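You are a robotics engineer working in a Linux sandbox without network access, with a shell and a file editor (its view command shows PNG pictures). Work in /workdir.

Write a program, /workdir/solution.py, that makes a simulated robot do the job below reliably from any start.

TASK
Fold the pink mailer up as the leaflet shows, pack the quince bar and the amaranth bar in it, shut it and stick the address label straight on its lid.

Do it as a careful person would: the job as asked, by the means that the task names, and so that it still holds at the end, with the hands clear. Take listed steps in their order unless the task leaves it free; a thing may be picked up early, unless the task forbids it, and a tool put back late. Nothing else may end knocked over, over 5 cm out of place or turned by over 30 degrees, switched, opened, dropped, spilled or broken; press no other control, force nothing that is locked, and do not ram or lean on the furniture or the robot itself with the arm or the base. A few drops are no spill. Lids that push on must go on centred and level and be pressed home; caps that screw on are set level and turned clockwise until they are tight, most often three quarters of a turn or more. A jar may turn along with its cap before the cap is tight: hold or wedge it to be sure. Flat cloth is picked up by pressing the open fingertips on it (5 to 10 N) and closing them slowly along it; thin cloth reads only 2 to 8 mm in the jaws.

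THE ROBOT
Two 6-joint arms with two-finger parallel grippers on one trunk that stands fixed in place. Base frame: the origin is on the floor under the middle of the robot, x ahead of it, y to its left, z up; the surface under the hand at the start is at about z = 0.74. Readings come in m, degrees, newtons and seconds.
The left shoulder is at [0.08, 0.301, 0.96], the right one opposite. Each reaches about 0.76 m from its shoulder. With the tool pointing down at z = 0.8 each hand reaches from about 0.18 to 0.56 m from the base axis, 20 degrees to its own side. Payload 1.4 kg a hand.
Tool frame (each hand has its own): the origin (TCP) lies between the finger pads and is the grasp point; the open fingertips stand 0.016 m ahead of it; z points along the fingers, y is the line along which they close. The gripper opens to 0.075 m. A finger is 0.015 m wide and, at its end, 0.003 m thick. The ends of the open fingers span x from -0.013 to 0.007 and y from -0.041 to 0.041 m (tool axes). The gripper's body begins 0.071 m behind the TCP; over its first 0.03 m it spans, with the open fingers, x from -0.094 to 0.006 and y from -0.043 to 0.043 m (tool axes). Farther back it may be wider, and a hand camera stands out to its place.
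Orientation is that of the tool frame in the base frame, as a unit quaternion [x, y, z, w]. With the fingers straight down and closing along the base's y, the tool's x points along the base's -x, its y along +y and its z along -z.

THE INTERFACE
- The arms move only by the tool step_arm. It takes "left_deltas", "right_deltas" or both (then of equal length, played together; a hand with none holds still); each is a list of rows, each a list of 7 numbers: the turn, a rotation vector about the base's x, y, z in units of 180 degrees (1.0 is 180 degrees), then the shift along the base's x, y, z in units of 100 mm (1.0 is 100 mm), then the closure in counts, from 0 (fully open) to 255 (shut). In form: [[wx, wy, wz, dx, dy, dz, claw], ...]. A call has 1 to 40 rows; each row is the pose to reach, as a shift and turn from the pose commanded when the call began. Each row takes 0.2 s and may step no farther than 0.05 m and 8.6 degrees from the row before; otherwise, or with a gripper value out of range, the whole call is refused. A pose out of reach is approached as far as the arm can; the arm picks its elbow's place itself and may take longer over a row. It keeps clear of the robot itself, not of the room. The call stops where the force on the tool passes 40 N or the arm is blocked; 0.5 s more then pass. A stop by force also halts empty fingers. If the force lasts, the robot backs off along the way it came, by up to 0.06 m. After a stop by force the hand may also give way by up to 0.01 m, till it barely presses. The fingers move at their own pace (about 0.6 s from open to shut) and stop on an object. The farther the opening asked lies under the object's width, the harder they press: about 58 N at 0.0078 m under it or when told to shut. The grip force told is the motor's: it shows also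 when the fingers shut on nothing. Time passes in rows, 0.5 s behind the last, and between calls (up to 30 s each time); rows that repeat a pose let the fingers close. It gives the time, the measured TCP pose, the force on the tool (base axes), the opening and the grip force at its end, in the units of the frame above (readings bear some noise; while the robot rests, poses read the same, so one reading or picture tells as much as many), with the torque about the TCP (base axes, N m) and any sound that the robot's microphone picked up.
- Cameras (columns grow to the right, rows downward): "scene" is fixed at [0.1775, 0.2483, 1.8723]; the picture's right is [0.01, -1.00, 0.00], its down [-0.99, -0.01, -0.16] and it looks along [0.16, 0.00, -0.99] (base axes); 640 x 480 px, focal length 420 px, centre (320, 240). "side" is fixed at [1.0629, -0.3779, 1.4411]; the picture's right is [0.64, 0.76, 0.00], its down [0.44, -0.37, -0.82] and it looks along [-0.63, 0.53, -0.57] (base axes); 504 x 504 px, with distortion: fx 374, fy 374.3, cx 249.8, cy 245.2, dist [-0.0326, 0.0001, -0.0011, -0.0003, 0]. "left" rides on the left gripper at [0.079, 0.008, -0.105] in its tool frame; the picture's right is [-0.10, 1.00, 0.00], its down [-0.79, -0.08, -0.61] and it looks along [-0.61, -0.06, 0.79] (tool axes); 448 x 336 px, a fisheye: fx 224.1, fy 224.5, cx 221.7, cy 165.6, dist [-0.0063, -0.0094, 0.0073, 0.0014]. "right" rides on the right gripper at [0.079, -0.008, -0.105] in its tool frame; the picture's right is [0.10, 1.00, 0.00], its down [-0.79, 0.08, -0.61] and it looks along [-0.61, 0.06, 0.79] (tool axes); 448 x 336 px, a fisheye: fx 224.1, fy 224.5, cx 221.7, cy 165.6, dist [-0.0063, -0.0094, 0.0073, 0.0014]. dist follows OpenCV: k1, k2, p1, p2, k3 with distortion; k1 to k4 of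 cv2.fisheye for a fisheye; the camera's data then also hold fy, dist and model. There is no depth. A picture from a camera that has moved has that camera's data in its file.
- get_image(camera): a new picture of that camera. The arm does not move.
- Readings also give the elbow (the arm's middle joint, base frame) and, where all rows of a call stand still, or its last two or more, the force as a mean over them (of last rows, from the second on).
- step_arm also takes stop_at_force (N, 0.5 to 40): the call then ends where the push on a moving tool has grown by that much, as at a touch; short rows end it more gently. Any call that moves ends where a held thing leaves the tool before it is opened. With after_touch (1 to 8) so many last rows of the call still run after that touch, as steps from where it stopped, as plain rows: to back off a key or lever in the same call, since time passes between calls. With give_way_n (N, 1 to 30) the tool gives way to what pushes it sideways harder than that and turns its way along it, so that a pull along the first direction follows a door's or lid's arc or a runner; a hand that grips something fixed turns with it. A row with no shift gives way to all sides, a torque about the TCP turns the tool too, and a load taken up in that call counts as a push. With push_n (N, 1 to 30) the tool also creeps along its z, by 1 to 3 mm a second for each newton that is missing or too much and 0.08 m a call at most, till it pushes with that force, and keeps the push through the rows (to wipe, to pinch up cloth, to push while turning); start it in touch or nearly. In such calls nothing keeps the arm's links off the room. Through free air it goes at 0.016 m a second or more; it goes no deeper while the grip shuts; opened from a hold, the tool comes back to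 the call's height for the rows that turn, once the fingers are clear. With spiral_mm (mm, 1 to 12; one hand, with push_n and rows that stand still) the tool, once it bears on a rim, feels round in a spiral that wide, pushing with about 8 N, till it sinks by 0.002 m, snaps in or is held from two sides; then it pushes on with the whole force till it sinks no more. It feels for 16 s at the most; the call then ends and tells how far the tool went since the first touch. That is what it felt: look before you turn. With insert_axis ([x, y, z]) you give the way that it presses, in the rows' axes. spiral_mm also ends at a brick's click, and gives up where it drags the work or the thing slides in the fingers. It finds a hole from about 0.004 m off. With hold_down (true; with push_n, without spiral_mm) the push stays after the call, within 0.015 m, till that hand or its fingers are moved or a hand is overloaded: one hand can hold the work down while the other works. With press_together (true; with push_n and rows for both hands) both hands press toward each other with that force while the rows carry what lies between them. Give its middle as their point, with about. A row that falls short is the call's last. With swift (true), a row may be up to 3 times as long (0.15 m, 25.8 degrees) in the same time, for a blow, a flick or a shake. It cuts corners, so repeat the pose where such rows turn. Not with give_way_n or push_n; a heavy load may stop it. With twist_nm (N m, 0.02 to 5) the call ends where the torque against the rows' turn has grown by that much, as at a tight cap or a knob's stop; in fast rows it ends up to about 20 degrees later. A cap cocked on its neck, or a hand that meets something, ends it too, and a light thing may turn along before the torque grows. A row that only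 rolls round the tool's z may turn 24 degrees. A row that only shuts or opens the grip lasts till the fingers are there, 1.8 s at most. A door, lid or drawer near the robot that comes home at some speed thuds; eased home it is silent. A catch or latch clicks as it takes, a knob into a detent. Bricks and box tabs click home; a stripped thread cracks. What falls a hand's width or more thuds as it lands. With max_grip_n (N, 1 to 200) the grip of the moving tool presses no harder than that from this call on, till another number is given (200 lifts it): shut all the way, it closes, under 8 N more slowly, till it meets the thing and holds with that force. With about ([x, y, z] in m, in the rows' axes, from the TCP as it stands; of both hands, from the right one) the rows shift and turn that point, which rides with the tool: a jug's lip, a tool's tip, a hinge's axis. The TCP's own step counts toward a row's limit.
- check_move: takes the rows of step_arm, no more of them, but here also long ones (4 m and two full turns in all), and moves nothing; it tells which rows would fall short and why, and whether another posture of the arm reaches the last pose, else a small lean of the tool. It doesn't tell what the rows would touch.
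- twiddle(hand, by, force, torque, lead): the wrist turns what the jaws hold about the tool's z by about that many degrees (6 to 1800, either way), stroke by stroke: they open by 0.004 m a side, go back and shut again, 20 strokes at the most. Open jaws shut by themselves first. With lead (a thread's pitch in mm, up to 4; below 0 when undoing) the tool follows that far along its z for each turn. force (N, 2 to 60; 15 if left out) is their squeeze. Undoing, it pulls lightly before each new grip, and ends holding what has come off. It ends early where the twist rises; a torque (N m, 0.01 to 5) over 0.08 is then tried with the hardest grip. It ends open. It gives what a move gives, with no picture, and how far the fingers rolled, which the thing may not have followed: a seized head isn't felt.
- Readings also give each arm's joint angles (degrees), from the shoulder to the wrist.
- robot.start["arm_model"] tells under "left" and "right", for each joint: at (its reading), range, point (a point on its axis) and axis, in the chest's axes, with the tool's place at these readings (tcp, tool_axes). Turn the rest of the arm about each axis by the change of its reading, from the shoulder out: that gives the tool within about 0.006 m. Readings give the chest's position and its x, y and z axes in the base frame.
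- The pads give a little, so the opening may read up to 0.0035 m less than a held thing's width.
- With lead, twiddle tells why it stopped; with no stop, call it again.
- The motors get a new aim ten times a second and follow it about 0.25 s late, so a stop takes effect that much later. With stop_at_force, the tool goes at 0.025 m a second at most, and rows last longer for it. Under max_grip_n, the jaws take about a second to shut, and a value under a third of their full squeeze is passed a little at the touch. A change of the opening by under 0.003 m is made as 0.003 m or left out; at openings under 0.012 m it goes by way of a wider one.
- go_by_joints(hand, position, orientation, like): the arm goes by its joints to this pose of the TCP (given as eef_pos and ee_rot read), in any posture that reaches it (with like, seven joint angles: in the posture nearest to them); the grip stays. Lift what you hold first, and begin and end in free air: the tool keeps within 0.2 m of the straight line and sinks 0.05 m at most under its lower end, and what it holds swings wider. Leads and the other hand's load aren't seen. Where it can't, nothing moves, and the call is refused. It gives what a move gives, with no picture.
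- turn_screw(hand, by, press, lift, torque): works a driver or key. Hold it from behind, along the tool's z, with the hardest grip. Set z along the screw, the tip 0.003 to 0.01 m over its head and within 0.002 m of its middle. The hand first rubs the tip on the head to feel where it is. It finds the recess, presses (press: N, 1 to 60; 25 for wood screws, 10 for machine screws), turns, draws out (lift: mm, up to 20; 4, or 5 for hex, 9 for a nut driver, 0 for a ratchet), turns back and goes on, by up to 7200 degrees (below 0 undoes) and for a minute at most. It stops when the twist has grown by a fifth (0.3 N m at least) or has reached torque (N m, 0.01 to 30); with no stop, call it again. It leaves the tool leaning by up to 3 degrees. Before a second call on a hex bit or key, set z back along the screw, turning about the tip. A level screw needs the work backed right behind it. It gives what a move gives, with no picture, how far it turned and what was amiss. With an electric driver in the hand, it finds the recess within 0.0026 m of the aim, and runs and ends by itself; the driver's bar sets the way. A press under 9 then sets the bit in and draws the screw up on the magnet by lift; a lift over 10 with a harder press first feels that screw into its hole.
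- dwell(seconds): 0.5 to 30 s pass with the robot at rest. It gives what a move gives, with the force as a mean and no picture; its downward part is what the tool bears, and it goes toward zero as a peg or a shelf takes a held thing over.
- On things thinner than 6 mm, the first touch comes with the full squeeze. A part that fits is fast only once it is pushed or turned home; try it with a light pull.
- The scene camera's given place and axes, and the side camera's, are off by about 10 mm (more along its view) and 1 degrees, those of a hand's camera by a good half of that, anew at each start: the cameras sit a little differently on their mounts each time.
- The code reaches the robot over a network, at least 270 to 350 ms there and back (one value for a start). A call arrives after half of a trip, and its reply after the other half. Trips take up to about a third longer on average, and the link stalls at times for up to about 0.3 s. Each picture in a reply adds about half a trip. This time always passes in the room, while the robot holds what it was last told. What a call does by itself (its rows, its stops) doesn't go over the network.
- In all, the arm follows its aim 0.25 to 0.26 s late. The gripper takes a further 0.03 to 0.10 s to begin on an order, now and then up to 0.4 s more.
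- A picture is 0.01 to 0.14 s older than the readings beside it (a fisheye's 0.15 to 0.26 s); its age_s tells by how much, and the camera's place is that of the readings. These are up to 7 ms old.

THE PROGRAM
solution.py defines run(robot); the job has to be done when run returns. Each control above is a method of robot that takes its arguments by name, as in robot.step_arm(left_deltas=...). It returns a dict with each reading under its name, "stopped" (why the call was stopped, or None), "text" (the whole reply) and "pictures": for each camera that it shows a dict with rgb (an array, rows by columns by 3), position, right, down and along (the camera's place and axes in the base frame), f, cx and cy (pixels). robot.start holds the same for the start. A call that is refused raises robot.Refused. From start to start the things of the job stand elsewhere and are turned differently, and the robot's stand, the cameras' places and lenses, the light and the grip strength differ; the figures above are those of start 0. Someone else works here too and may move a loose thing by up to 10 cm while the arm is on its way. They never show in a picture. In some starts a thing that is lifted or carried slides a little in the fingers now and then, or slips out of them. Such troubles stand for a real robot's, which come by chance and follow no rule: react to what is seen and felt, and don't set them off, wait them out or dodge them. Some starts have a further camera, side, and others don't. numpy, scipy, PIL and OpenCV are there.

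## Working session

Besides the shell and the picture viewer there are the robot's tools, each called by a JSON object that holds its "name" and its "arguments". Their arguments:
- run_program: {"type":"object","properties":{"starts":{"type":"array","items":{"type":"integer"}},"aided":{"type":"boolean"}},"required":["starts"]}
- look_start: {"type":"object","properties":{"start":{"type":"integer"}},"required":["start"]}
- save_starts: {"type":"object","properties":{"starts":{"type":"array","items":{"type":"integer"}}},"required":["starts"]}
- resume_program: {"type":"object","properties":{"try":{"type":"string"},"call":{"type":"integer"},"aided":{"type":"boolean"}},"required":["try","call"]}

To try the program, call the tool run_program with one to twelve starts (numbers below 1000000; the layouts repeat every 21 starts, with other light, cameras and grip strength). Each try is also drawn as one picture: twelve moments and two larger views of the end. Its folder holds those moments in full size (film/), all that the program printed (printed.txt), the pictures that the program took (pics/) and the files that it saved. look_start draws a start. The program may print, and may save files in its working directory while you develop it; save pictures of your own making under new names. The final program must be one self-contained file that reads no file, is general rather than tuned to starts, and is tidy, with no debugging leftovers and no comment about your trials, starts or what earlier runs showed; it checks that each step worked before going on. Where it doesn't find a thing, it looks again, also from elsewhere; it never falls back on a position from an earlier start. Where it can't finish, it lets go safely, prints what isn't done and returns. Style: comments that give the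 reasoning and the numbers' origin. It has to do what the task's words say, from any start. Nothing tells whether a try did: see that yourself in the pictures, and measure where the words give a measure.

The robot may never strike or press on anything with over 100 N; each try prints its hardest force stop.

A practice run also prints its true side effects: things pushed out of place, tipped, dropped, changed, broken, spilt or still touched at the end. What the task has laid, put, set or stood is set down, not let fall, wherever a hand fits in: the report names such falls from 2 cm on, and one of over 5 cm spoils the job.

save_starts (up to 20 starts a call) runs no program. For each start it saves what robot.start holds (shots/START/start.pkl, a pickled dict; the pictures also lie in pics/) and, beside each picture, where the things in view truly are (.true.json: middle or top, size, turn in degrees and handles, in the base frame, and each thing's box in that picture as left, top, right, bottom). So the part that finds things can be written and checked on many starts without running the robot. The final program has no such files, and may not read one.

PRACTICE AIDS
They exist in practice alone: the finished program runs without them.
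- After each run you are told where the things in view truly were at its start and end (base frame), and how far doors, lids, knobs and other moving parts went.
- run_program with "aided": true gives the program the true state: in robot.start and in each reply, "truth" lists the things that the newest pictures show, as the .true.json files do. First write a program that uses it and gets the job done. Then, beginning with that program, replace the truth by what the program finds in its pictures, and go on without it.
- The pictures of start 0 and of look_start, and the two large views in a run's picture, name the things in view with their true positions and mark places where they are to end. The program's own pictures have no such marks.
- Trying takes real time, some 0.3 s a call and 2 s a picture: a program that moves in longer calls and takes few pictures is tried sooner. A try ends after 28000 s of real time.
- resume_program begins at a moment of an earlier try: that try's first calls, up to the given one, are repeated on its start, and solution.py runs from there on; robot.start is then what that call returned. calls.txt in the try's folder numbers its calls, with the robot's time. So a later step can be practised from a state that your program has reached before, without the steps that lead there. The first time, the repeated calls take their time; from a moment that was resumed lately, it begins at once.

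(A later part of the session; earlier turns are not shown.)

```bash
cd /workdir; ls -R runs/003_start1; cut -c1-1200 runs/003_start1/printed.txt; cat runs/003_start1/calls.txt | cut -c1-300
```

```text
runs/003_start1:
calls.txt
film
film.png
pics
printed.txt
solution.py

runs/003_start1/film:
00_0s.png
01_0s.png
02_5s.png
03_5s.png
04_5s.png
05_5s.png
06_7s.png
07_7s.png
08_7s.png
09_7s.png
10_8s.png
11_8s.png

runs/003_start1/pics:
000_left.json
000_left.png
000_right.json
000_right.png
000_scene.json
000_scene.png
000_side.json
000_side.png
003_left.json
003_left.png
007_scene.json
007_scene.png
/workdir/runs/003_start1 True 3.13.15 (main, Aug  5 2026, 12:25:43) [GCC 15.3.0]
['Refused', 'start']
['stopped', 'text', 'time', 'left_eef_pos', 'left_ee_rot', 'left_wrist_force', 'left_torque', 'left_width', 'left_gripper_force', 'left_joint angles', 'left_elbow', 'right_eef_pos', 'right_ee_rot', 'right_wrist_force', 'right_torque', 'right_width', 'right_gripper_force', 'right_joint angles', 'right_elbow', 'chest position', 'chest axes', 'truth', 'pictures', 'arm_model']
1.3077845573425293 ['stopped', 'text', 'time', 'left_eef_pos', 'left_ee_rot', 'left_wrist_force', 'left_torque', 'left_width', 'left_gripper_force', 'left_joint angles', 'left_elbow', 'right_eef_pos', 'right_ee_rot', 'right_wrist_force', 'right_torque', 'right_width', 'right_gripper_force', 'right_joint angles', 'right_elbow', "left joints allow a turn about the tool's z of", 'chest position', 'chest axes', 'truth', 'pictures'] [] time: 2.9
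left_eef_pos: [0.3185, 0.1985, 1.0106]
left_ee_rot: [0.0, 1.0, -0.002, -0.002]
left_wrist_force: [-5.1, 1.8, -3.2]
left_torque: [-0.02, -0.05, 0.01]
left_width: 0.0749
left_gripper_force: 0.1
left_joint angles: [18.5, 10.8, 0.0, 85.8, 83.5, 89.8, 18.4]
left_elbow: [0.126, 0.2782, 1.219]
right_eef_pos: [0.2662, -0.0679, 1.0039]
right_ee_rot: [-0.002, 1.0, 0.003, 0.004]
right_wrist_force: [-0.2, -1.3, -0.6]
right_torque: [0.01, 0.01, -0.01]
right_width: 0.0749
right_gripper_force: 0.0
right_joint angles: [42.9, 15.0, 0.0, 82.0, 82.4, 90.1, 42.7]
right_elbow: [0.1248, -0.24, 1.215]
left joints allow a turn about the tool's z of: [140.0, -100.0]
chest position: [0.0, -0.0001, 0.9601]
chest axes: [[1.0, 0.0, 0.0], [0.0, 1.0, 0.0], [0.0, 0.0, 1.0]]
0.7239336967468262 ['stopped', 'text', 'time', 'left_eef_pos', 'left_ee_rot', 'left_wrist_force', 'left_torque', 'left_width', 'left_gripper_force', 'left_joint angles', 'left_elbow', 'right_eef_pos', 'right_ee_rot', 'right_wrist_force', 'right_torque', 'right_width', 'right_gripper_force', 'right_joint angles', 'right_elbow', "left joints allow a turn about the tool's z of", "right joints allow a turn about the tool's z of", 'chest position', 'chest axes', 'truth', 'pictures'] [] time: 4.6
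left_eef_pos: [0.3189, 0.1976, 1.011]
left_ee_rot: [0.0, 1.0, -0.002, -0.001]
left_wrist_force: [-2.9, 1.3, -1.3]
left_torque: [-0.01, -0.02, -0.01]
left_width: 0.0
left_gripper_force: 42.1
left_joint angles: [18.6, 10.9, 0.0, 85.6, 83.5, 89.8, 18.5]
left_elbow: [0.126, 0.2782, 1.219]
right_eef_pos: [0.264, -0.2661, 1.0023]
right_ee_rot: [-0.002, 1.0, 0.0, 0.002]
right_wrist_force: [3.9, 1.8, 3.2]
right_torque: [-0.06, 0.06, -0.06]
right_width: 0.0
right_gripper_force: 37.7
right_joint angles: [7.9, -4.8, 0.0, 104.1, 80.5, 90.1, 7.7]
right_elbow: [0.058, -0.3, 1.223]
left joints allow a turn about the tool's z of: [140.0, -100.0]
right joints allow a turn about the tool's z of: [120.0, -130.0]
chest position: [0.0, -0.0001, 0.9601]
chest axes: [[1.0, 0.0, 0.0], [0.0, 1.0, 0.0], [0.0, 0.0, 1.0]]
0.7180397510528564 ['stopped', 'text', 'taken', 'truth', 'pictures'] ['left'] taken
0.6474754810333252 ['stopped', 'text', 'time', 'left_eef_pos', 'left_ee_rot', 'left_wrist_force', 'left_mean force', 'left_torque', 'left_width', 'left_gripper_force', 'left_joint angles', 'left_elbow', 'right_eef_pos', 'right_ee_rot', 'right_wrist_force', 'right_mean force', 'right_torque', 'right_width', 'right_gripper_force', 'right_joint angles', 'right_elbow', 'chest position', 'chest axes', 'truth', 'pictures'] [] time: 6.7
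left_eef_pos: [0.319, 0.1977, 1.0111]
left_ee_rot: [0.0, 1.0, -0.002, -0.001]
left_wrist_force: [-2.9, 0.7, -1.4]
left_mean force: [-1.97, 0.59, -1.42]
left_torque: [-0.04, -0.02, 0.0]
left_width: 0.0
left_gripper_force: 42.0
left_joint angles: [18.5, 10.9, 0.0, 85.6, 83.5, 89.8, 18.5]
left_elbow: [0.126, 0.2782, 1.219]
right_eef_pos: [0.2639, -0.2663, 1.0022]
right_ee_rot: [-0.001, 1.0, -0.001, 0.002]
right_wrist_force: [1.7, 0.1, 1.4]
right_mean force: [1.96, 0.14, 1.03]
right_torque: [-0.05, 0.04, 0.01]
right_width: 0.0
right_gripper_force: 37.9
right_joint angles: [7.9, -4.8, 0.0, 104.1, 80.5, 90.1, 7.8]
right_elbow: [0.058, -0.3, 1.223]
chest position: [0.0, -0.0001, 0.9601]
chest axes: [[1.0, 0.0, 0.0], [0.0, 1.0, 0.0], [0.0, 0.0, 1.0]]
{'stopped': None, 'text': 'left hand would fall short: row 1 (row 1: joint 4 at its end (1 is at the shoulder); short by 0.339 m and 0.0 degrees; no clear posture reaches the last pose from here)', 'left hand would fall short': 'row 1 (row 1: joint 4 at its end (1 is at the shoulder); short by 0.339 m and 0.0 degrees; no clear posture reaches the last pose from here)', 'truth': [{'name': 'pink mailer', 'centre': [0.464, -0.027, 0.741], 'size': [0.176, 0.103, 0.003], 'yaw': -83.0, 'tilt': 0, 'foot_top_z': [0.74, 0.743]}, {'name': 'quince bar', 'centre': [0.437, 0.374, 0.75], 'size': [0.085, 0.046, 0.02], 'yaw': -72.0, 'tilt': 0, 'foot_top_z': [0.74, 0.76]}, {'name': 'pink mailer inside', 'top': [0.468, -0.027, 0.743], 'size': [0.132, 0.076], 'yaw': -83.0}, {'name': 'amaranth bar', 'centre': [0.633, 0.421, 0.749], 'size': [0.085, 0.046, 0.018], 'yaw': -158.0, 'tilt': 0, 'foot_top_z': [0.74, 0.758]}, {'name': 'address label', 'centre': [0.471, -0.412, 0.815], 'size': [0.056, 0.08, 0.0], 'yaw': -58.0, 'tilt': 0, 'foot_top_z': [0.815, 0.816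]}, {'name': 'pink mailer left inner wall', 'centre': [0.44, 0.167, 0.741], 'handles': [[0.436, 0.193, 0.741]], 'moves': 'turns', 'axis': [0.99, 0.12
[{'name': 'pink mailer', 'centre': [0.464, -0.027, 0.741], 'size': [0.176, 0.103, 0.003], 'yaw': -83.0, 'tilt': 0, 'foot_top_z': [0.74, 0.743]}, {'name': 'quince bar', 'centre': [0.437, 0.374, 0.75], 'size': [0.085, 0.046, 0.02], 'yaw': -72.0, 'tilt': 0, 'foot_top_z': [0.74, 0.76]}, {'name': 'pink mailer inside', 'top': [0.468, -0.027, 0.743], 'size': [0.132, 0.076], 'yaw': -83.0}, {'name': 'amaranth bar', 'centre': [0.633, 0.421, 0.749], 'size': [0.085, 0.046, 0.018], 'yaw': -158.0, 'tilt': 0, 'foot_top_z': [0.74, 0.758]}, {'name': 'address label', 'centre': [0.471, -0.412, 0.815], 'size': [0.056, 0.08, 0.0], 'yaw': -58.0, 'tilt': 0, 'foot_top_z': [0.815, 0.816]}, {'name': 'pink mailer left inner wall', 'centre': [0.44, 0.167, 0.741], 'handles': [[0.436, 0.193, 0.741]], 'moves': 'turns', 'axis': [0.99, 0.12, 0.0], 'pivot': [0.444, 0.134, 0.741], 'now': -0.0, 'shut_open': [90.0, 0.0]}, {'name': 'pink mailer left front ear', 'centre': [0.367, 0.069, 0.741], 'handles': [[0.369, 0.086, 0.741]], 'moves': 'turns', 'axis': [0.99, 0.12, 0.0], 'pivot': [0.368, 0.046, 0.741], 'now': -0.0, 'shut_open': [90.0, 0.0]}, {'name': 'pink mailer left wall top', 'centre': [0.444, 0.131, 0.741], 'move
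1 2.9 s step_arm
2 4.6 s step_arm
3 5.2 s get_image
4 6.7 s dwell
5 7.0 s check_move
6 7.3 s get_image
```

View /workdir/runs/003_start1/film.png

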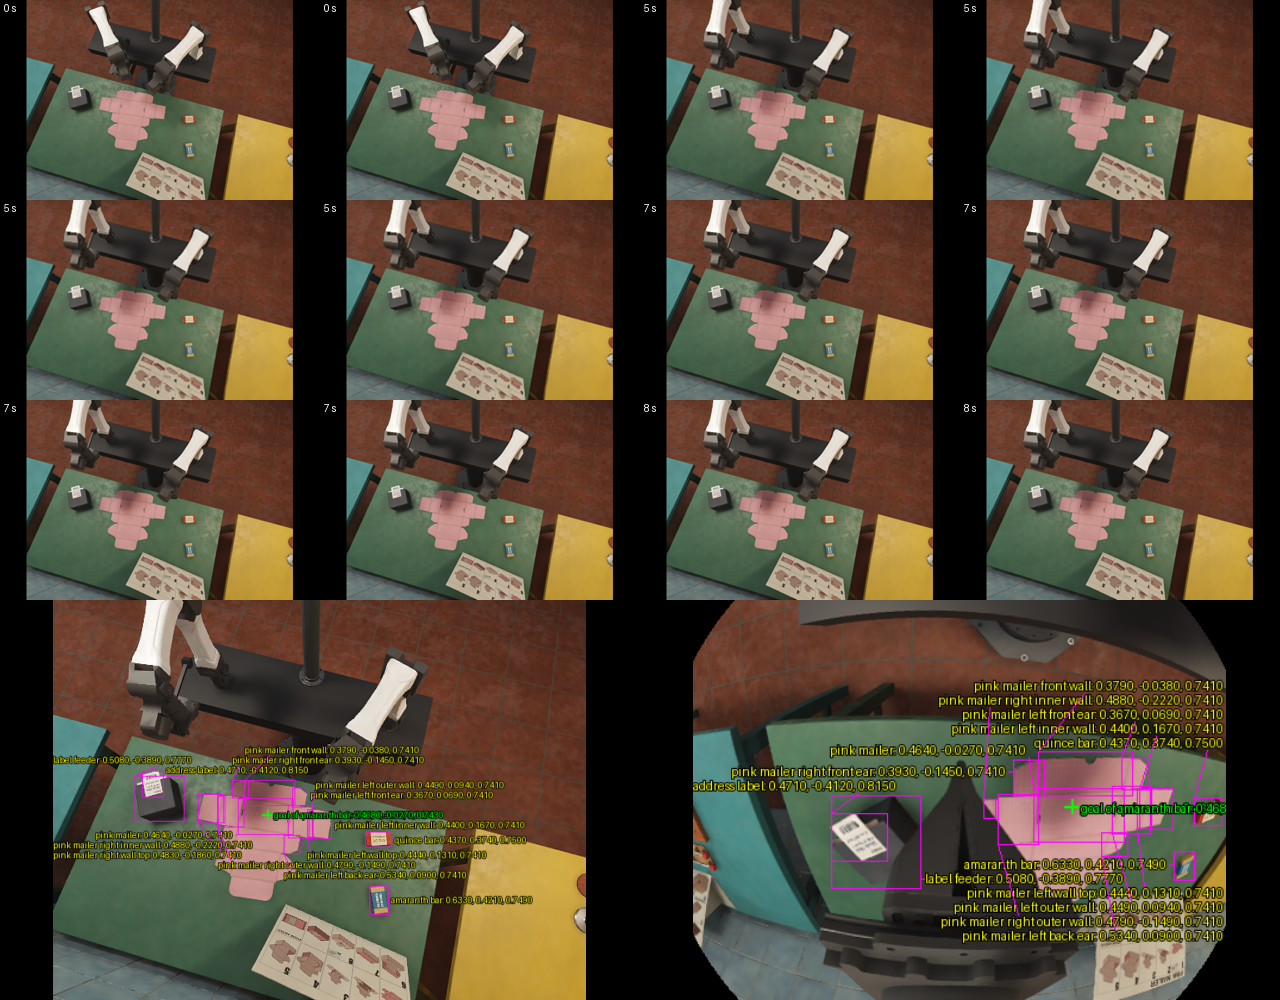

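```bash
cd /workdir
python3 - <<'E'
import pickle,numpy as np
np.set_printoptions(suppress=True,precision=4,linewidth=200)
from scipy.spatial.transform import Rotation as R
for i in (0,1,5):
  d=pickle.load(open(f'shots/{i}/start.pkl','rb'))
  for h in ('left','right'):
    m=d['arm_model'][h]
    at=np.radians(m['at']); P=np.array(m['point']); A=np.array(m['axis'])
    q=np.radians([0,0,0,90,0,90,0])
    Rm=np.eye(3); t=np.zeros(3); pts=[];ax=[]
    for k in range(7):
        pts.append(Rm@P[k]+t); ax.append(Rm@A[k])
        if k==2: continue
        r=R.from_rotvec(A[k]/np.linalg.norm(A[k])*(q[k]-at[k])).as_matrix()
        t=t+Rm@(P[k]-r@P[k]); Rm=Rm@r
    print(i,h,np.array(pts).ravel(),'\n',np.array(ax).ravel().round(2),'\n',Rm@m['tcp']+t,(Rm@np.array(m['tool_axes']).T).T.ravel().round(3))
E
```

```text
0 left [ 0.06    0.3    -0.0409  0.08    0.2999  0.      0.08    0.2999  0.      0.08    0.3     0.264   0.325   0.2999  0.324   0.399   0.3     0.3635  0.4343  0.2999  0.324 ] 
 [ 0.  0. -1.  0.  1.  0.  0.  0.  0.  0.  1.  0.  0.  1.  0.  0. -0.  1. -1.  0.  0.] 
 [0.5653 0.2999 0.28  ] [-0. -0. -1.  0.  1. -0.  1. -0. -0.]
0 right [ 0.06   -0.3    -0.0409  0.08   -0.3     0.      0.08   -0.3     0.      0.08   -0.2999  0.264   0.325  -0.3     0.324   0.399  -0.3001  0.3635  0.4343 -0.3001  0.324 ] 
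 [ 0.  0.  1.  0.  1.  0.  0.  0.  0.  0.  1. -0.  0.  1.  0.  0. -0. -1.  1. -0.  0.] 
 [ 0.5654 -0.3001  0.28  ] [ 0.  0. -1.  0.  1. -0.  1. -0.  0.]
1 left [ 0.06    0.3    -0.0409  0.08    0.3    -0.      0.08    0.3    -0.      0.08    0.3     0.2641  0.325   0.2999  0.324   0.3991  0.3     0.3635  0.4343  0.3     0.324 ] 
 [ 0.  0. -1. -0.  1.  0.  0.  0.  0. -0.  1. -0. -0.  1. -0.  0.  0.  1. -1.  0.  0.] 
 [0.5653 0.3    0.28  ] [-0.  0. -1.  0.  1. -0.  1. -0. -0.]
1 right [ 0.06   -0.3    -0.0409  0.08   -0.3     0.      0.08   -0.3     0.      0.08   -0.2999  0.264   0.325  -0.3     0.324   0.399  -0.3     0.3635  0.4343 -0.3     0.324 ] 
 [ 0.  0.  1. -0.  1.  0.  0.  0.  0. -0.  1. -0. -0.  1. -0. -0. -0. -1.  1. -0. -0.] 
 [ 0.5652 -0.3     0.28  ] [-0. -0. -1.  0.  1.  0.  1. -0. -0.]
5 left [ 0.06    0.3    -0.0409  0.08    0.2999  0.      0.08    0.2999  0.      0.08    0.3     0.264   0.325   0.3     0.324   0.3991  0.3     0.3635  0.4343  0.3     0.324 ] 
 [ 0.  0. -1.  0.  1.  0.  0.  0.  0.  0.  1.  0.  0.  1.  0. -0.  0.  1. -1.  0. -0.] 
 [0.5654 0.3    0.2801] [ 0. -0. -1.  0.  1. -0.  1. -0.  0.]
5 right [ 0.06   -0.3    -0.0409  0.08   -0.3     0.      0.08   -0.3     0.      0.0801 -0.3     0.264   0.325  -0.2999  0.324   0.399  -0.3     0.3635  0.4343 -0.3     0.324 ] 
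 [ 0.  0.  1. -0.  1.  0.  0.  0.  0. -0.  1. -0. -0.  1.  0. -0. -0. -1.  1.  0. -0.] 
 [ 0.5653 -0.3     0.28  ] [-0. -0. -1. -0.  1. -0.  1.  0. -0.]
```

```bash
cd /workdir; python3 -c "
import cv2, numpy as np
ims=[cv2.imread(f'shots/{i}/pics/000_side.png') for i in range(21)]
s=[cv2.resize(i,(300,300),interpolation=cv2.INTER_AREA) for i in ims]
cv2.imwrite('tmp/side.png',np.vstack([np.hstack(s[k:k+7]) for k in (0,7,14)]))
"
```

```text
(no output)
```

View /workdir/tmp/side.png

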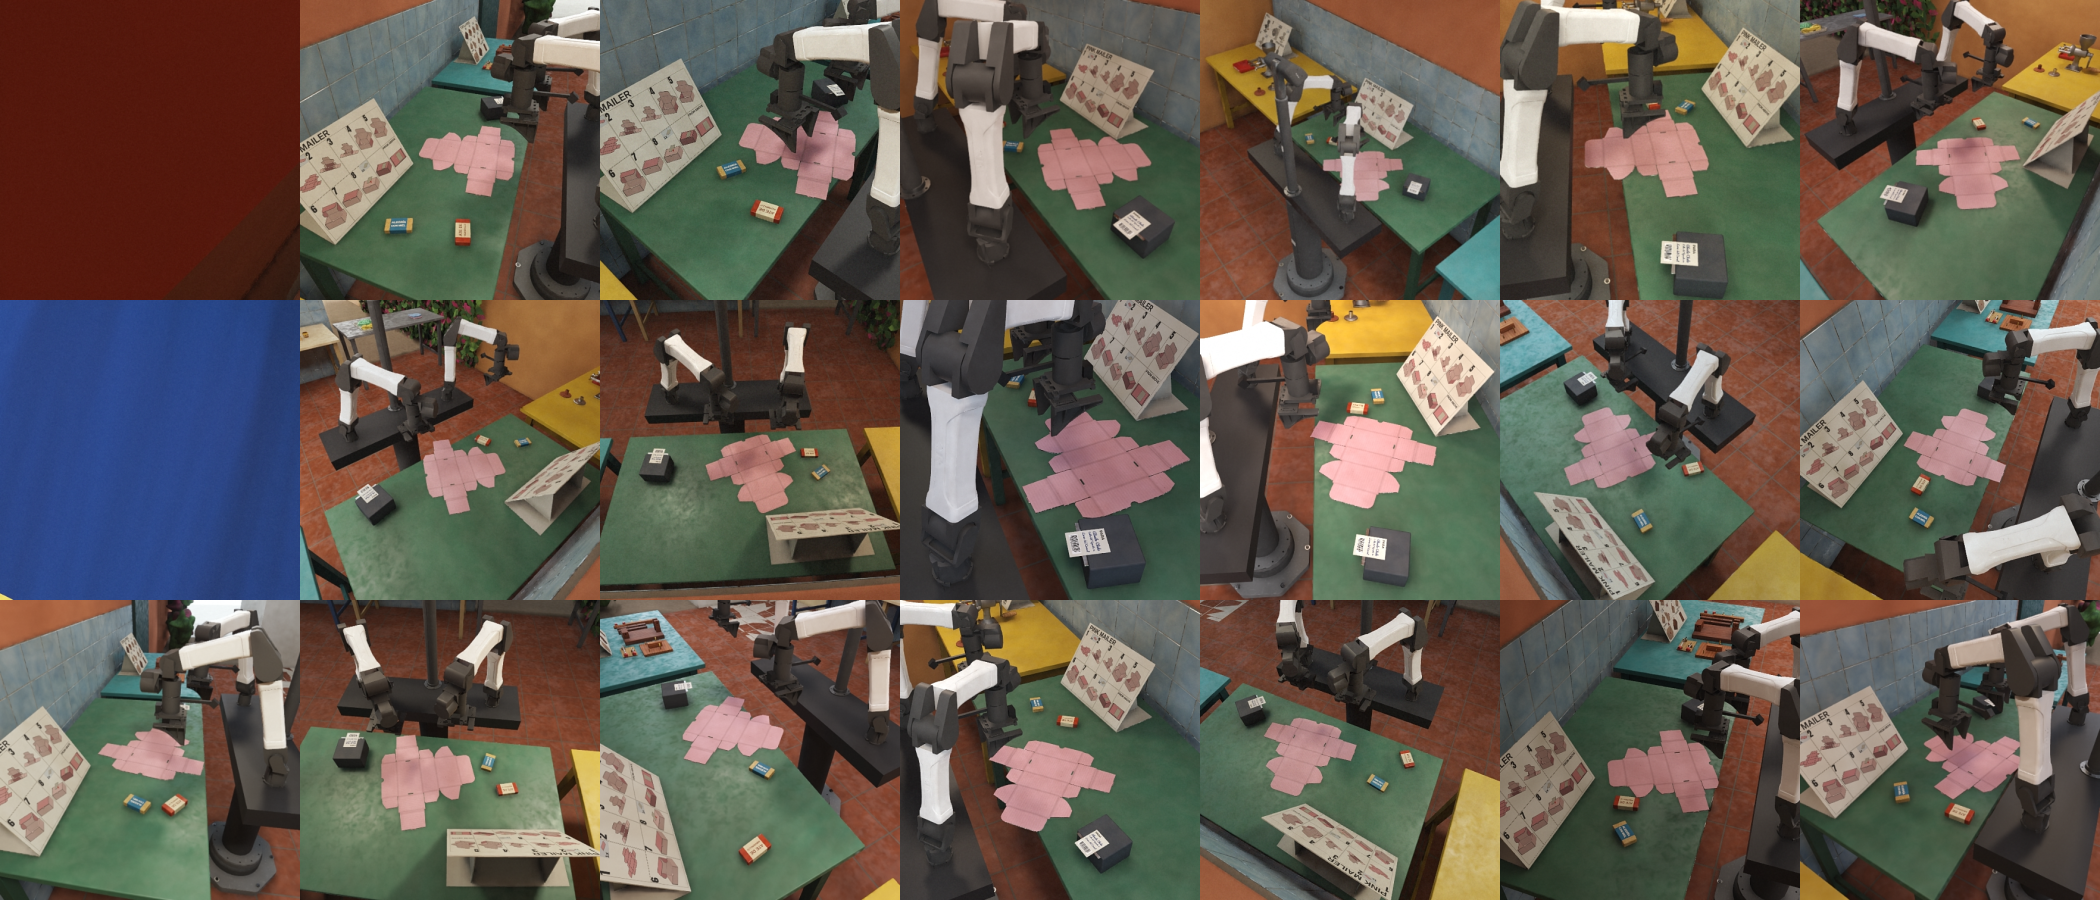

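```bash
cd /workdir; cat > kin.py <<'E'
import numpy as np
from scipy.spatial.transform import Rotation as Rot
SIDE={'left':1.0,'right':-1.0}
def unit(v):
    v=np.asarray(v,float); return v/np.linalg.norm(v)
def rot(axis,deg):
    return Rot.from_rotvec(unit(axis)*np.radians(deg)).as_matrix()
X,Y,Z=np.eye(3)
def frame(z,x):
    z=unit(z); x=np.asarray(x,float); x=unit(x-z*(x@z))
    return np.column_stack([x,np.cross(z,x),z])
def ik(hand,p,R):
    """returns (yaw, shoulder, elbow, pitch, wristyaw, roll) deg in own convention, margin"""
    base=np.array([0.06,0.3*SIDE[hand],0.96])
    W=p-0.1663*R[:,2]-0.044*R[:,0]-base
    a=np.arctan2(W[1],W[0]); e=np.array([np.cos(a),np.sin(a),0]); n=np.cross(Z,e)
    z=R[:,2]
    q5=np.arcsin(np.clip(z@n,-1,1))
    ph=np.arctan2(-z[2],z@e)     # pitch below horizontal
    if ph<-np.pi/2: ph+=2*np.pi
    d=np.cos(ph)*e-np.sin(ph)*Z
    P=W-0.074*d-0.02*e
    r,h=P@e,P[2]
    L1,L2=0.264,np.hypot(0.245,0.06)
    D=np.hypot(r,h)
    c=(L1**2+L2**2-D*D)/(2*L1*L2)
    if abs(c)>1: return None
    inner=np.arccos(c)
    b=np.arccos((L1**2+D*D-L2**2)/(2*L1*D))
    q2=np.pi/2-(np.arctan2(h,r)+b)
    f=q2-np.pi/2+(np.pi-inner)+np.arctan2(0.06,0.245)  # forearm axis pitch
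    q3=f-q2+np.pi/2
    q4=ph-f
    x0=np.cross(n,d)
    y0=np.cross(z,x0)
    q6=np.arctan2(R[:,0]@y0,R[:,0]@x0)
    return np.degrees([a,q2,q3,q4,q5,q6])
LIM=np.array([[-140,140],[-88,118],[2,175],[-88,88],[-88,88],[-118,118]])
def margin(hand,p,R):
    q=ik(hand,np.asarray(p,float),R)
    if q is None: return -99
    return min((q-LIM[:,0]).min(),(LIM[:,1]-q).min())
if __name__=='__main__':
    import pickle
    for i in (0,5):
        d=pickle.load(open(f'shots/{i}/start.pkl','rb'))
        for h in SIDE:
            print(d[h+'_joint angles'],ik(h,np.array(d[h+'_eef_pos']),Rot.from_quat(d[h+'_ee_rot']).as_matrix()).round(1))
    # reach map left hand, tool down, tilt outward t
    for t in (0,20,40):
      print('tilt',t)
      for x in np.arange(0.7,0.14,-0.05):
        row=[]
        for y in np.arange(0.5,-0.31,-0.05):
            e=unit([x-0.06,y-0.3,0]); z=-Z*np.cos(np.radians(t))+e*np.sin(np.radians(t))
            row.append('%4d'%margin('left',[x,y,0.76],frame(z,-e)))
        print('%.2f'%x,''.join(row))
      print('    ',''.join('%4d'%round(y*100) for y in np.arange(0.5,-0.31,-0.05)))
E
python3 kin.py
```

```text
[-3.3, 7.7, 0.0, 96.4, 75.7, 90.4, -3.5] [ 3.4  7.6 96.5 75.6  0.4  3.5]
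[47.9, 24.9, 0.0, 79.7, 75.3, 89.7, 47.8] [47.9 24.9 79.7 75.3  0.3 47.7]
[-43.8, 24.1, 0.0, 80.7, 74.9, 90.6, -43.6] [43.8 24.1 80.6 75.   0.5 43.6]
[32.4, 18.1, 0.0, 84.3, 77.5, 89.8, 32.2] [32.4 18.  84.4 77.4  0.3 32.1]
tilt 0
0.70  -99 -99 -99 -99 -99 -99 -99 -99 -99 -99 -99 -99 -99 -99 -99 -99 -99
0.65  -99 -99 -99 -99 -99 -99 -99 -99 -99 -99 -99 -99 -99 -99 -99 -99 -99
0.60  -99 -99 -99 -99 -99 -99 -99 -99 -99 -99 -99 -99 -99 -99 -99 -99 -99
0.55  -99 -99 -99 -99  10 -99 -99 -99 -99 -99 -99 -99 -99 -99 -99 -99 -99
0.50   17  25  29  32  32  32  29  25  17 -99 -99 -99 -99 -99 -99 -99 -99
0.45   33  38  41  42  43  42  41  38  33  26 -99 -99 -99 -99 -99 -99 -99
0.40   42  46  49  51  51  51  49  46  42  37  29  13 -99 -99 -99 -99 -99
0.35   49  53  56  57  56  57  56  53  49  44  38  28 -99 -99 -99 -99 -99
0.30   55  54  48  44  43  44  48  54  55  50  44  36  25 -99 -99 -99 -99
0.25   52  44  37  32  31  32  37  44  52  55  49  41  32  12 -99 -99 -99
0.20   44  34  26  21  19  21  26  34  44  55  52  45  36  23 -99 -99 -99
0.15   38  27  18  11   8  11  18  27  38  50  55  48  39  27 -99 -99 -99
       50  45  40  35  30  25  20  15  10   5   0  -5 -10 -15 -20 -25 -30
tilt 20
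0.70  -99 -99 -99 -99 -99 -99 -99 -99 -99 -99 -99 -99 -99 -99 -99 -99 -99
0.65  -99 -99 -99 -99 -99 -99 -99 -99 -99 -99 -99 -99 -99 -99 -99 -99 -99
0.60  -99  39  45  48  48  48  45  39 -99 -99 -99 -99 -99 -99 -99 -99 -99
0.55   51  55  58  60  60  60  58  55  51  45  18 -99 -99 -99 -99 -99 -99
0.50   61  65  67  68  69  68  67  65  61  57  50  37 -99 -99 -99 -99 -99
0.45   69  69  64  62  61  62  64  69  69  65  60  53  41 -99 -99 -99 -99
0.40   62  55  51  48  47  48  51  55  62  70  67  60  52  35 -99 -99 -99
0.35   50  43  38  35  34  35  38  43  50  59  69  66  59  50 -99 -99 -99
0.30   40  33  27  24  22  24  27  33  40  49  59  71  64  56  43 -99 -99
0.25   31  23  17  12  11  12  17  23  31  40  51  63  68  60  50 -99 -99
0.20   23  14   7   2   0   2   7  14  23  33  45  57  69  64  54  31 -99
0.15   18   8   0  -5  -7  -5   0   8  18  28  40  53  62  61  56  42 -99
       50  45  40  35  30  25  20  15  10   5   0  -5 -10 -15 -20 -25 -30
tilt 40
0.70  -99 -99  33  39  41  39  33 -99 -99 -99 -99 -99 -99 -99 -99 -99 -99
0.65   49  53  56  57  58  57  56  53  49  40 -99 -99 -99 -99 -99 -99 -99
0.60   61  64  66  67  68  67  66  64  61  57  51  37 -99 -99 -99 -99 -99
0.55   69  72  69  67  66  67  69  72  69  66  61  55  46 -99 -99 -99 -99
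0.50   64  59  55  52  52  52  55  59  64  71  69  64  57  47 -99 -99 -99
0.45   51  46  42  39  39  39  42  46  51  58  67  70  64  57  45 -99 -99
0.40   40  34  30  27  26  27  30  34  40  47  55  65  70  63  54  34 -99
0.35   29  23  18  15  14  15  18  23  29  37  46  56  67  68  60  50 -99
0.30   20  13   7   4   3   4   7  13  20  28  37  47  59  72  65  55  35
0.25   11   3  -2  -6  -7  -6  -2   3  11  20  30  41  52  65  68  60  47
0.20    4  -4 -11 -16 -17 -16 -11  -4   4  14  24  35  47  60  65  62  51
0.15   -1 -11 -17 -52 -59 -52 -17 -11  -1   9  20  31  44  57  60  59  54
       50  45  40  35  30  25  20  15  10   5   0  -5 -10 -15 -20 -25 -30
```

```bash
cd /workdir; cat > lib.py <<'E'
import numpy as np, cv2, pickle
from kin import *
np.set_printoptions(suppress=True,precision=4,linewidth=200)
HANDS=('left','right')
def tool(az,tilt=0,roll=0):
    """fingers lean by tilt toward azimuth az (deg); camera on the back/low side at roll 0"""
    e=np.array([np.cos(np.radians(az)),np.sin(np.radians(az)),0]);t=np.radians(tilt)
    z=-Z*np.cos(t)+e*np.sin(t); x=-e*np.cos(t)-Z*np.sin(t)
    return frame(z,x)@rot(Z,roll)
def rv(R): return np.degrees(Rot.from_matrix(R).as_rotvec())
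class Bot:
    def __init__(s,robot):
        s.r=robot; s.last=robot.start; s.n=0
        if 'left_eef_pos' not in s.last: s.last=robot.dwell(seconds=0.5)
        s.cmd={h:s.pose(h) for h in HANDS}
        s.claw={h:(0 if s.last[h+'_width']>0.07 else 255 if s.last[h+'_gripper_force']>5 else int(255*(1-s.last[h+'_width']/0.075))) for h in HANDS}
    def pose(s,h):
        return np.array(s.last[h+'_eef_pos']),Rot.from_quat(s.last[h+'_ee_rot']).as_matrix()
    def force(s,h): return np.array(s.last.get(h+'_mean force',s.last[h+'_wrist_force']))
    def rows(s,paths,**kw):
        """paths: hand -> list of (p,R,claw) absolute command poses"""
        n=max(len(v) for v in paths.values())
        for k in range(0,n,40):
            a={};end={}
            for h,v in paths.items():
                v=(v+[v[-1]]*n)[:n][k:k+40]; p0,R0=s.cmd[h]
                a[h+'_deltas']=[[*map(float,rv(R@R0.T)/180),*map(float,(p-p0)*10),int(round(c))] for p,R,c in v]
                end[h]=v[-1]
            s.last=s.r.step_arm(**a,**kw)
            for h in paths:
                s.cmd[h]=end[h][:2]; s.claw[h]=end[h][2]
            if s.last['stopped']:
                print('  stopped:',s.last['stopped'])
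                for h in paths: s.cmd[h]=s.pose(h)
                return False
        return True
    def line(s,h,pts,v=0.1,w=35):
        """pts: list of (p,R,claw) with None=keep"""
        p0,R0=s.cmd[h];c0=s.claw[h];out=[]
        for q in pts:
            q=list(q)+[None]*3
            p=p0 if q[0] is None else np.array(q[0],float);R=R0 if q[1] is None else q[1];c=c0 if q[2] is None else q[2]
            d=rv(R@R0.T)
            n=max(1,int(np.ceil(max(np.linalg.norm(p-p0)/(v*.2),np.linalg.norm(d)/(w*.2),abs(c-c0)/64))))
            for k in range(1,n+1):
                t=k/n; out.append((p0+(p-p0)*t,Rot.from_rotvec(np.radians(d*t)).as_matrix()@R0,c0+(c-c0)*t))
            p0,R0,c0=p,R,c
        return out
    def go(s,h,*pts,v=0.1,w=35,**kw):
        return s.rows({h:s.line(h,pts,v,w)},**kw)
    def go2(s,l,r,v=0.1,w=35,**kw):
        return s.rows({'left':s.line('left',l,v,w),'right':s.line('right',r,v,w)},**kw)
    def show(s,tag='',hands=HANDS):
        for h in hands:
            p,R=s.pose(h)
            print(tag,h[0],'p',p,'err',((p-s.cmd[h][0])*1000).round(1),rv(R@s.cmd[h][1].T).round(1),'F',s.force(h).round(1),'w',s.last[h+'_width'])
    def pic(s,cam,name=None):
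        r=s.r.get_image(camera=cam); p=r['pictures'][cam]; s.truth=r.get('truth')
        if name:
            cv2.imwrite(f'{name}.png',p['rgb'][...,::-1]); pickle.dump((p,{k:v for k,v in s.last.items() if k!='pictures'},s.truth),open(f'{name}.pkl','wb'))
        return p
    def angles(s,tag=''):
        T=s.last.get('truth') or []
        print(tag,{t['name'][12:]:t['now'] for t in T if abs(t.get('now',0))>0.5},[(t['centre'],t['yaw'],t['tilt']) for t in T if t['name']=='pink mailer'])
E
cat > solution.py <<'E'
import sys; sys.path.insert(0,'/workdir')
from lib import *
def run(robot):
    b=Bot(robot)
    b.go2([([0.52,0.42,1.0],tool(0,30))],[([0.36,-0.45,0.90],tool(0,0))],v=0.2); b.show()
    b.pic('left','leaf0'); b.pic('right','feed0')
    b.go2([([0.58,0.40,0.95],tool(0,15))],[([0.36,-0.40,0.84],tool(30,30))],v=0.2); b.show()
    b.pic('left','leaf1'); b.pic('right','feed1')
    b.go2([([0.62,0.30,0.88],tool(0,40))],[([0.42,-0.02,0.86],tool(30,20))],v=0.2); b.show()
    b.pic('left','leaf2'); b.pic('right','blank1')
    b.go2([([0.35,0.05,0.95],tool(-90,55))],[([0.35,-0.07,0.88],tool(0,0))],v=0.2); b.show()
    b.pic('left','g0');b.pic('right','g0r')
    b.go('right',(None,None,255))
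    b.pic('left','g1');b.pic('right','g1r')
    b.go('right',(None,tool(90,0),255))
    b.pic('left','g2');b.pic('side','g2s')
    b.go('right',(None,None,0))
    b.pic('left','g3');b.pic('side','g3s')
E
```

```text
(no output)
```

{"name": "run_program", "arguments": {"starts": [1]}}

```text
start 1: the program ran to its end; ended at 24 s after 21 calls; force stops 0; side effects: none; picture: runs/004_start1/film.png
truly, at the start (base frame, m): pink mailer middle [0.464, -0.027, 0.741], turned -83.0 degrees; quince bar middle [0.437, 0.374, 0.75], turned -72.0 degrees; pink mailer inside top [0.468, -0.027, 0.743], turned -83.0 degrees; amaranth bar middle [0.633, 0.421, 0.749], turned -158.0 degrees; address label middle [0.471, -0.412, 0.815], turned -58.0 degrees; pink mailer front wall middle [0.379, -0.038, 0.741], turned to 0.0 degrees (shut 90.0, open 0.0); pink mailer left front ear middle [0.367, 0.069, 0.741], turned to -0.0 degrees (shut 90.0, open 0.0); pink mailer right front ear middle [0.393, -0.145, 0.741], turned to -0.0 degrees (shut 90.0, open 0.0); pink mailer left inner wall middle [0.44, 0.167, 0.741], turned to -0.0 degrees (shut 90.0, open 0.0); pink mailer left wall top middle [0.444, 0.131, 0.741], turned to -0.0 degrees (shut 90.0, open 0.0); pink mailer left outer wall middle [0.449, 0.094, 0.741], turned to -0.0 degrees (shut 90.0, open 0.0); pink mailer right outer wall middle [0.479, -0.149, 0.741], turned to -0.0 degrees (shut 90.0, open 0.0); pink mailer right wall top middle [0.483, -0.186, 0.741], turned to -0.0 degrees (shut 90.0, open 0.0); pink mailer left back ear middle [0.534, 0.09, 0.741], turned to 0.0 degrees (shut 90.0, open 0.0); pink mailer right inner wall middle [0.488, -0.222, 0.741], turned to -0.0 degrees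 (shut 90.0, open 0.0); pink mailer back wall middle [0.549, -0.017, 0.741], turned to -0.0 degrees (shut 90.0, open 0.0)
truly, at the end (base frame, m): pink mailer middle [0.464, -0.027, 0.741], turned -83.0 degrees; quince bar middle [0.437, 0.374, 0.75], turned -72.0 degrees; pink mailer inside top [0.468, -0.027, 0.743], turned -83.0 degrees; amaranth bar middle [0.633, 0.421, 0.749], turned -158.0 degrees; address label middle [0.471, -0.412, 0.815], turned -58.0 degrees; pink mailer right front ear middle [0.393, -0.145, 0.741], turned to -0.0 degrees (shut 90.0, open 0.0); pink mailer front wall middle [0.379, -0.038, 0.741], turned to 0.0 degrees (shut 90.0, open 0.0); pink mailer right outer wall middle [0.479, -0.149, 0.741], turned to -0.0 degrees (shut 90.0, open 0.0); pink mailer right wall top middle [0.483, -0.186, 0.741], turned to -0.0 degrees (shut 90.0, open 0.0); pink mailer left front ear middle [0.367, 0.069, 0.741], turned to -0.0 degrees (shut 90.0, open 0.0); pink mailer right inner wall middle [0.488, -0.222, 0.741], turned to -0.0 degrees (shut 90.0, open 0.0); pink mailer right back ear middle [0.56, -0.124, 0.741], turned to 0.0 degrees (shut 90.0, open 0.0); pink mailer back wall middle [0.549, -0.017, 0.741], turned to -0.0 degrees (shut 90.0, open 0.0); pink mailer left outer wall middle [0.449, 0.094, 0.741], turned to -0.0 degrees (shut 90.0, open 0.0); pink mailer left wall top middle [0.444, 0.131, 0.741], turned to -0.0 degrees (shut 90.0, open 0.0); pink mailer left inner wall middle [0.44, 0.167, 0.741], turned to -0.0 degrees (shut 90.0, open 0.0)
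truly, parts that move: pink mailer front wall turns from 90 (shut) to 0 (open) degrees: 0 at the start, 0 to 0 on the way, 0 at the end; pink mailer left front ear turns from 90 (shut) to 0 (open) degrees: -0 at the start, -0 to -0 on the way, -0 at the end; pink mailer right front ear turns from 90 (shut) to 0 (open) degrees: -0 at the start, -0 to -0 on the way, -0 at the end; pink mailer left inner wall turns from 90 (shut) to 0 (open) degrees: -0 at the start, -0 to -0 on the way, -0 at the end; pink mailer left wall top turns from 90 (shut) to 0 (open) degrees: -0 at the start, -0 to -0 on the way, -0 at the end; pink mailer left outer wall turns from 90 (shut) to 0 (open) degrees: -0 at the start, -0 to -0 on the way, -0 at the end; pink mailer right outer wall turns from 90 (shut) to 0 (open) degrees: -0 at the start, -0 to -0 on the way, -0 at the end; pink mailer right wall top turns from 90 (shut) to 0 (open) degrees: -0 at the start, -0 to -0 on the way, -0 at the end
 l p [0.5188 0.4211 0.9968] err [-1.2  1.1 -3.2] [ 0.1 -0.   0.3] F [-4.8 -1.7 -1.4] w 0.0749
 r p [ 0.3583 -0.452   0.899 ] err [-1.7 -2.  -1. ] [-0.3 -0.  -0.3] F [-4.4  3.1 -0.5] w 0.0749
 l p [0.5654 0.4081 0.9674] err [-14.6   8.1  17.4] [ 0.3 -6.3 -0.2] F [-6.4 -0.9 -1.8] w 0.0749
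 r p [ 0.3578 -0.4291  0.8726] err [ -2.2 -29.1  32.6] [ -4.4  17.4 -17.2] F [ 3.5 -1.8 -0.1] w 0.0749
 l p [0.6002 0.3048 0.8935] err [-19.8   4.8  13.5] [ 0.  -4.2 -0.1] F [-3.4 -0.6 -0.8] w 0.0749
 r p [ 0.4206 -0.0513  0.8946] err [  0.6 -31.3  34.6] [ -6.7  14.9 -17.3] F [-5.9 -4.6 -0.9] w 0.0749
 l p [0.3326 0.0534 0.9655] err [-17.4   3.4  15.5] [-4.4 -0.1  0.3] F [-3.6  0.9 -1.9] w 0.0749
 r p [ 0.3699 -0.0894  0.9048] err [ 19.9 -19.4  24.8] [ -1.5  12.1 -16.5] F [ 2.7  2.5 -2. ] w 0.0749
```

```bash
cd /workdir; cat > mont.py <<'E'
import sys,cv2,numpy as np
# usage: mont.py out cols scale files...
out,cols,sc=sys.argv[1],int(sys.argv[2]),float(sys.argv[3])
ims=[]
for f in sys.argv[4:]:
    crop=None
    if '@' in f: f,crop=f.split('@'); crop=list(map(int,crop.split(',')))
    im=cv2.imread(f)
    if crop: im=im[crop[1]:crop[3],crop[0]:crop[2]]
    H=int(336*sc); im=cv2.resize(im,(int(im.shape[1]*H/im.shape[0]),H),interpolation=cv2.INTER_CUBIC)
    cv2.putText(im,f.split('/')[-1][:-4],(3,14),0,0.5,(0,255,255),1); ims.append(im)
rows=[np.hstack(ims[k:k+cols]) for k in range(0,len(ims),cols)]
W=max(r.shape[1] for r in rows)
cv2.imwrite(out,np.vstack([np.pad(r,((0,0),(0,W-r.shape[1]),(0,0))) for r in rows]))
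E
cd runs/004_start1; python3 ../../mont.py ../../tmp/m.png 4 1.1 leaf0.png leaf1.png leaf2.png blank1.png feed0.png feed1.png g0.png g1.png g2.png g3.png g0r.png g1r.png; python3 -c "
import pickle
print(pickle.load(open('leaf1.pkl','rb'))[1]['text'])"
```

```text
time: 5.7
left_eef_pos: [0.5654, 0.4081, 0.9674]
left_ee_rot: [0.002, 0.983, 0.002, 0.185]
left_wrist_force: [-6.4, -0.9, -1.8]
left_torque: [0.0, -0.06, -0.01]
left_width: 0.0749
left_gripper_force: 0.1
left_joint angles: [-12.5, 57.3, 0.0, 22.0, 79.9, 85.7, -11.9]
left_elbow: [0.2959, 0.3519, 1.103]
left hand out of reach, approached as far as the arm can: row 3 (row 3: joint 4 at its end (1 is at the shoulder); short by 0.024 m and 4.0 degrees)
right_eef_pos: [0.3578, -0.4291, 0.8726]
right_ee_rot: [-0.105, 0.988, 0.03, 0.104]
right_wrist_force: [3.5, -1.8, -0.1]
right_torque: [0.01, 0.07, -0.05]
right_width: 0.0749
right_gripper_force: 0.2
right_joint angles: [-23.6, 15.4, 0.0, 111.0, 44.8, 81.1, -35.0]
right_elbow: [0.1429, -0.3361, 1.2149]
left joints allow a turn about the tool's z of: [0.0, -30.0]
right joints allow a turn about the tool's z of: [160.0, -80.0]
chest position: [0.0, -0.0001, 0.9601]
chest axes: [[1.0, 0.0, 0.0], [0.0, 1.0, 0.0], [0.0, 0.0, 1.0]]
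```

View /workdir/tmp/m.png

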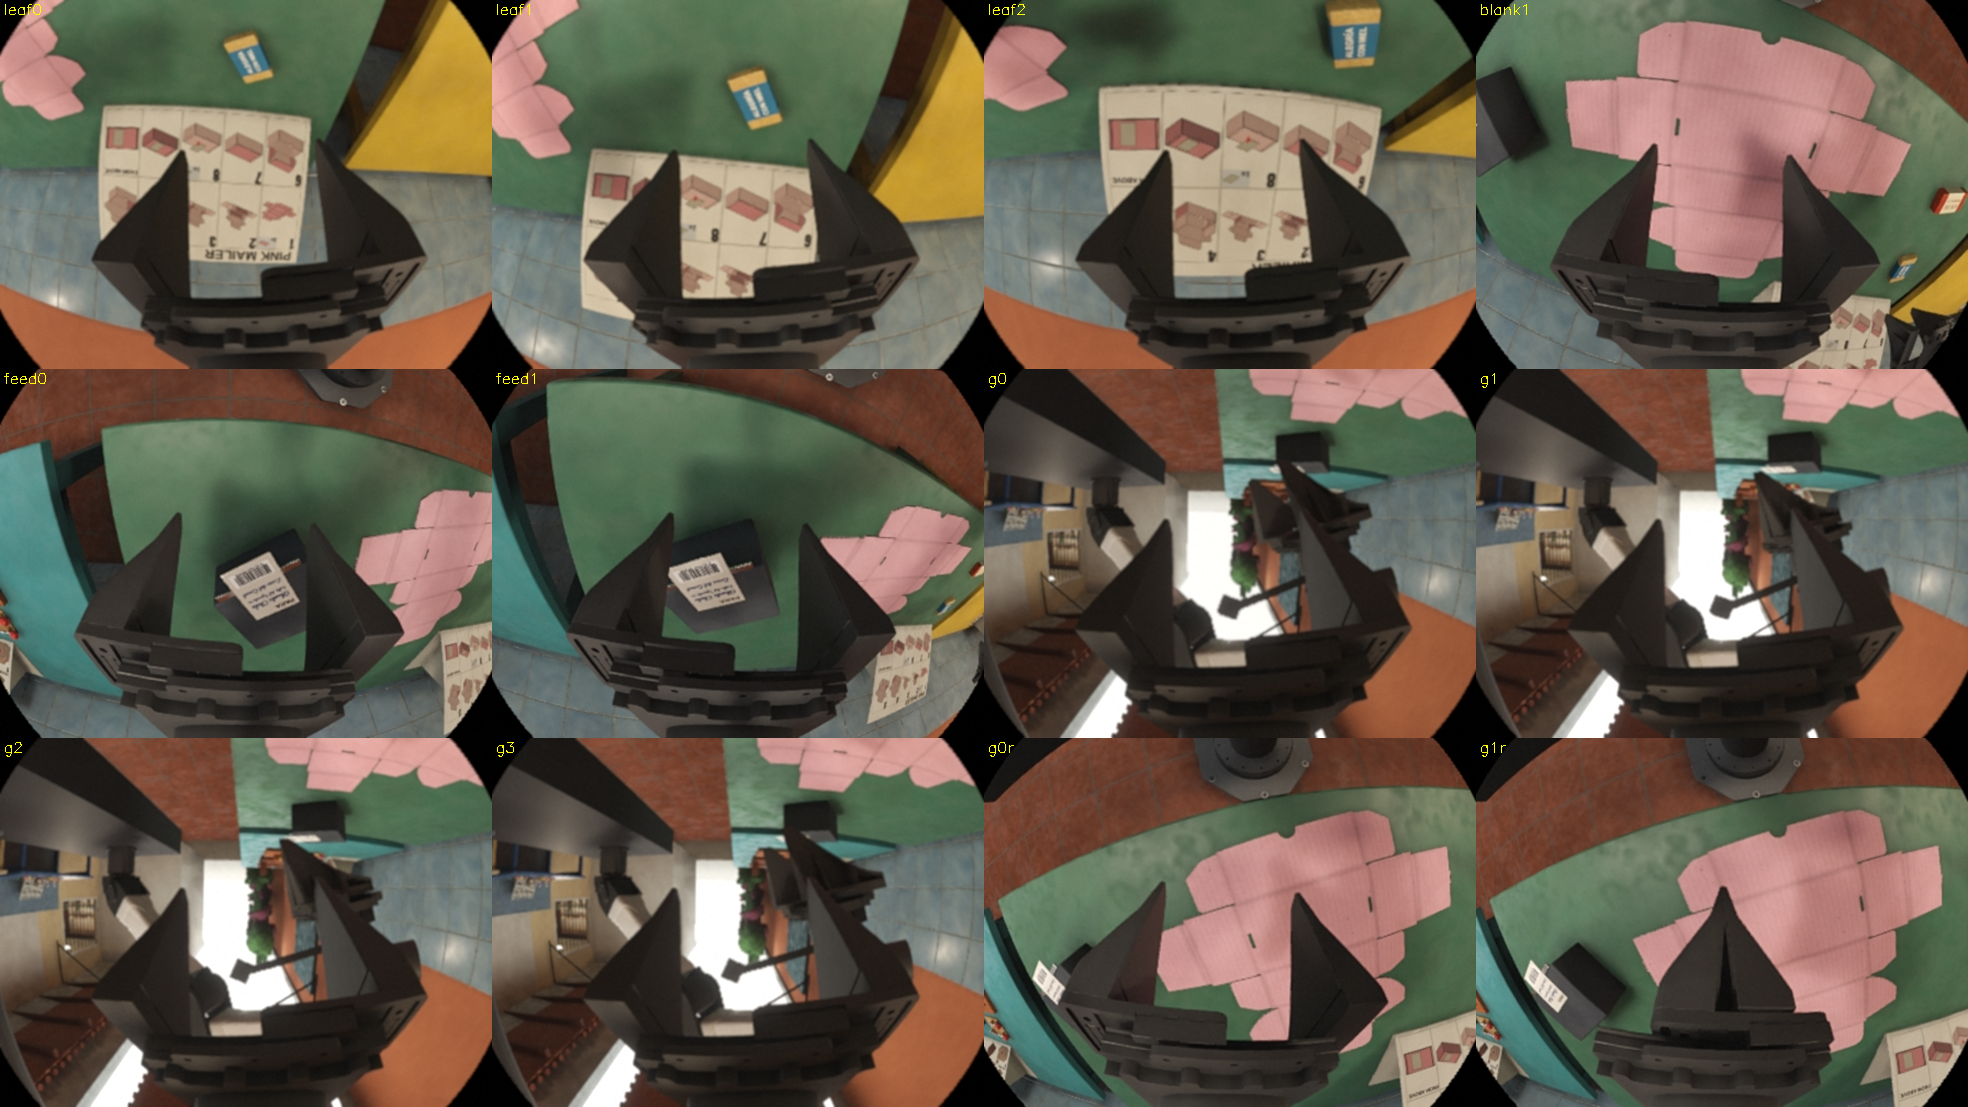

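```bash
cd /workdir; python3 - <<'E'
s=open('lib.py').read()
s=s.replace("""            if s.last['stopped']:
                print('  stopped:',s.last['stopped'])
""","""            odd=[k+': '+str(v) for k,v in s.last.items() if not k.startswith(('left_','right_','chest')) and 'joints allow' not in k and k not in ('stopped','text','time','truth','pictures')]
            if odd: print('  note:',odd)
            if s.last['stopped'] or 'out of reach' in s.last['text']:
                if s.last['stopped']: print('  stopped:',s.last['stopped'])
""")
open('lib.py','w').write(s)
E
cat > solution.py <<'E'
import sys; sys.path.insert(0,'/workdir')
from lib import *
def run(robot):
    b=Bot(robot)
    b.go2([([0.52,0.42,1.0],tool(0,60))],[([0.36,-0.30,0.90],tool(30,30))],v=0.2)
    for i,(y,z,x) in enumerate([(0.40,0.90,0.68),(0.28,0.90,0.68),(0.18,0.90,0.68),(0.42,1.0,0.72),(0.30,1.0,0.72),(0.2,1.0,0.72)]):
        b.go('left',([x,y,z],tool(0,75)),v=0.2); b.pic('left',f'leaf{i}')
    b.go('left',([0.5,0.2,1.0],tool(-20,30)),v=0.2)
    b.go2([([0.46,0.10,0.90],tool(-30,20,0))],[([0.40,0.0,0.82],tool(60,80,0),0)],v=0.2); b.show()
    b.pic('left','g0');b.pic('side','g0s')
    b.go('right',(None,None,255))
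    b.pic('left','g1')
    b.go('right',(None,tool(60,80,90),255));b.show()
    b.pic('left','g2');b.pic('side','g2s')
    b.go('right',(None,None,0))
    b.pic('left','g3')
E
```

```text
(no output)
```

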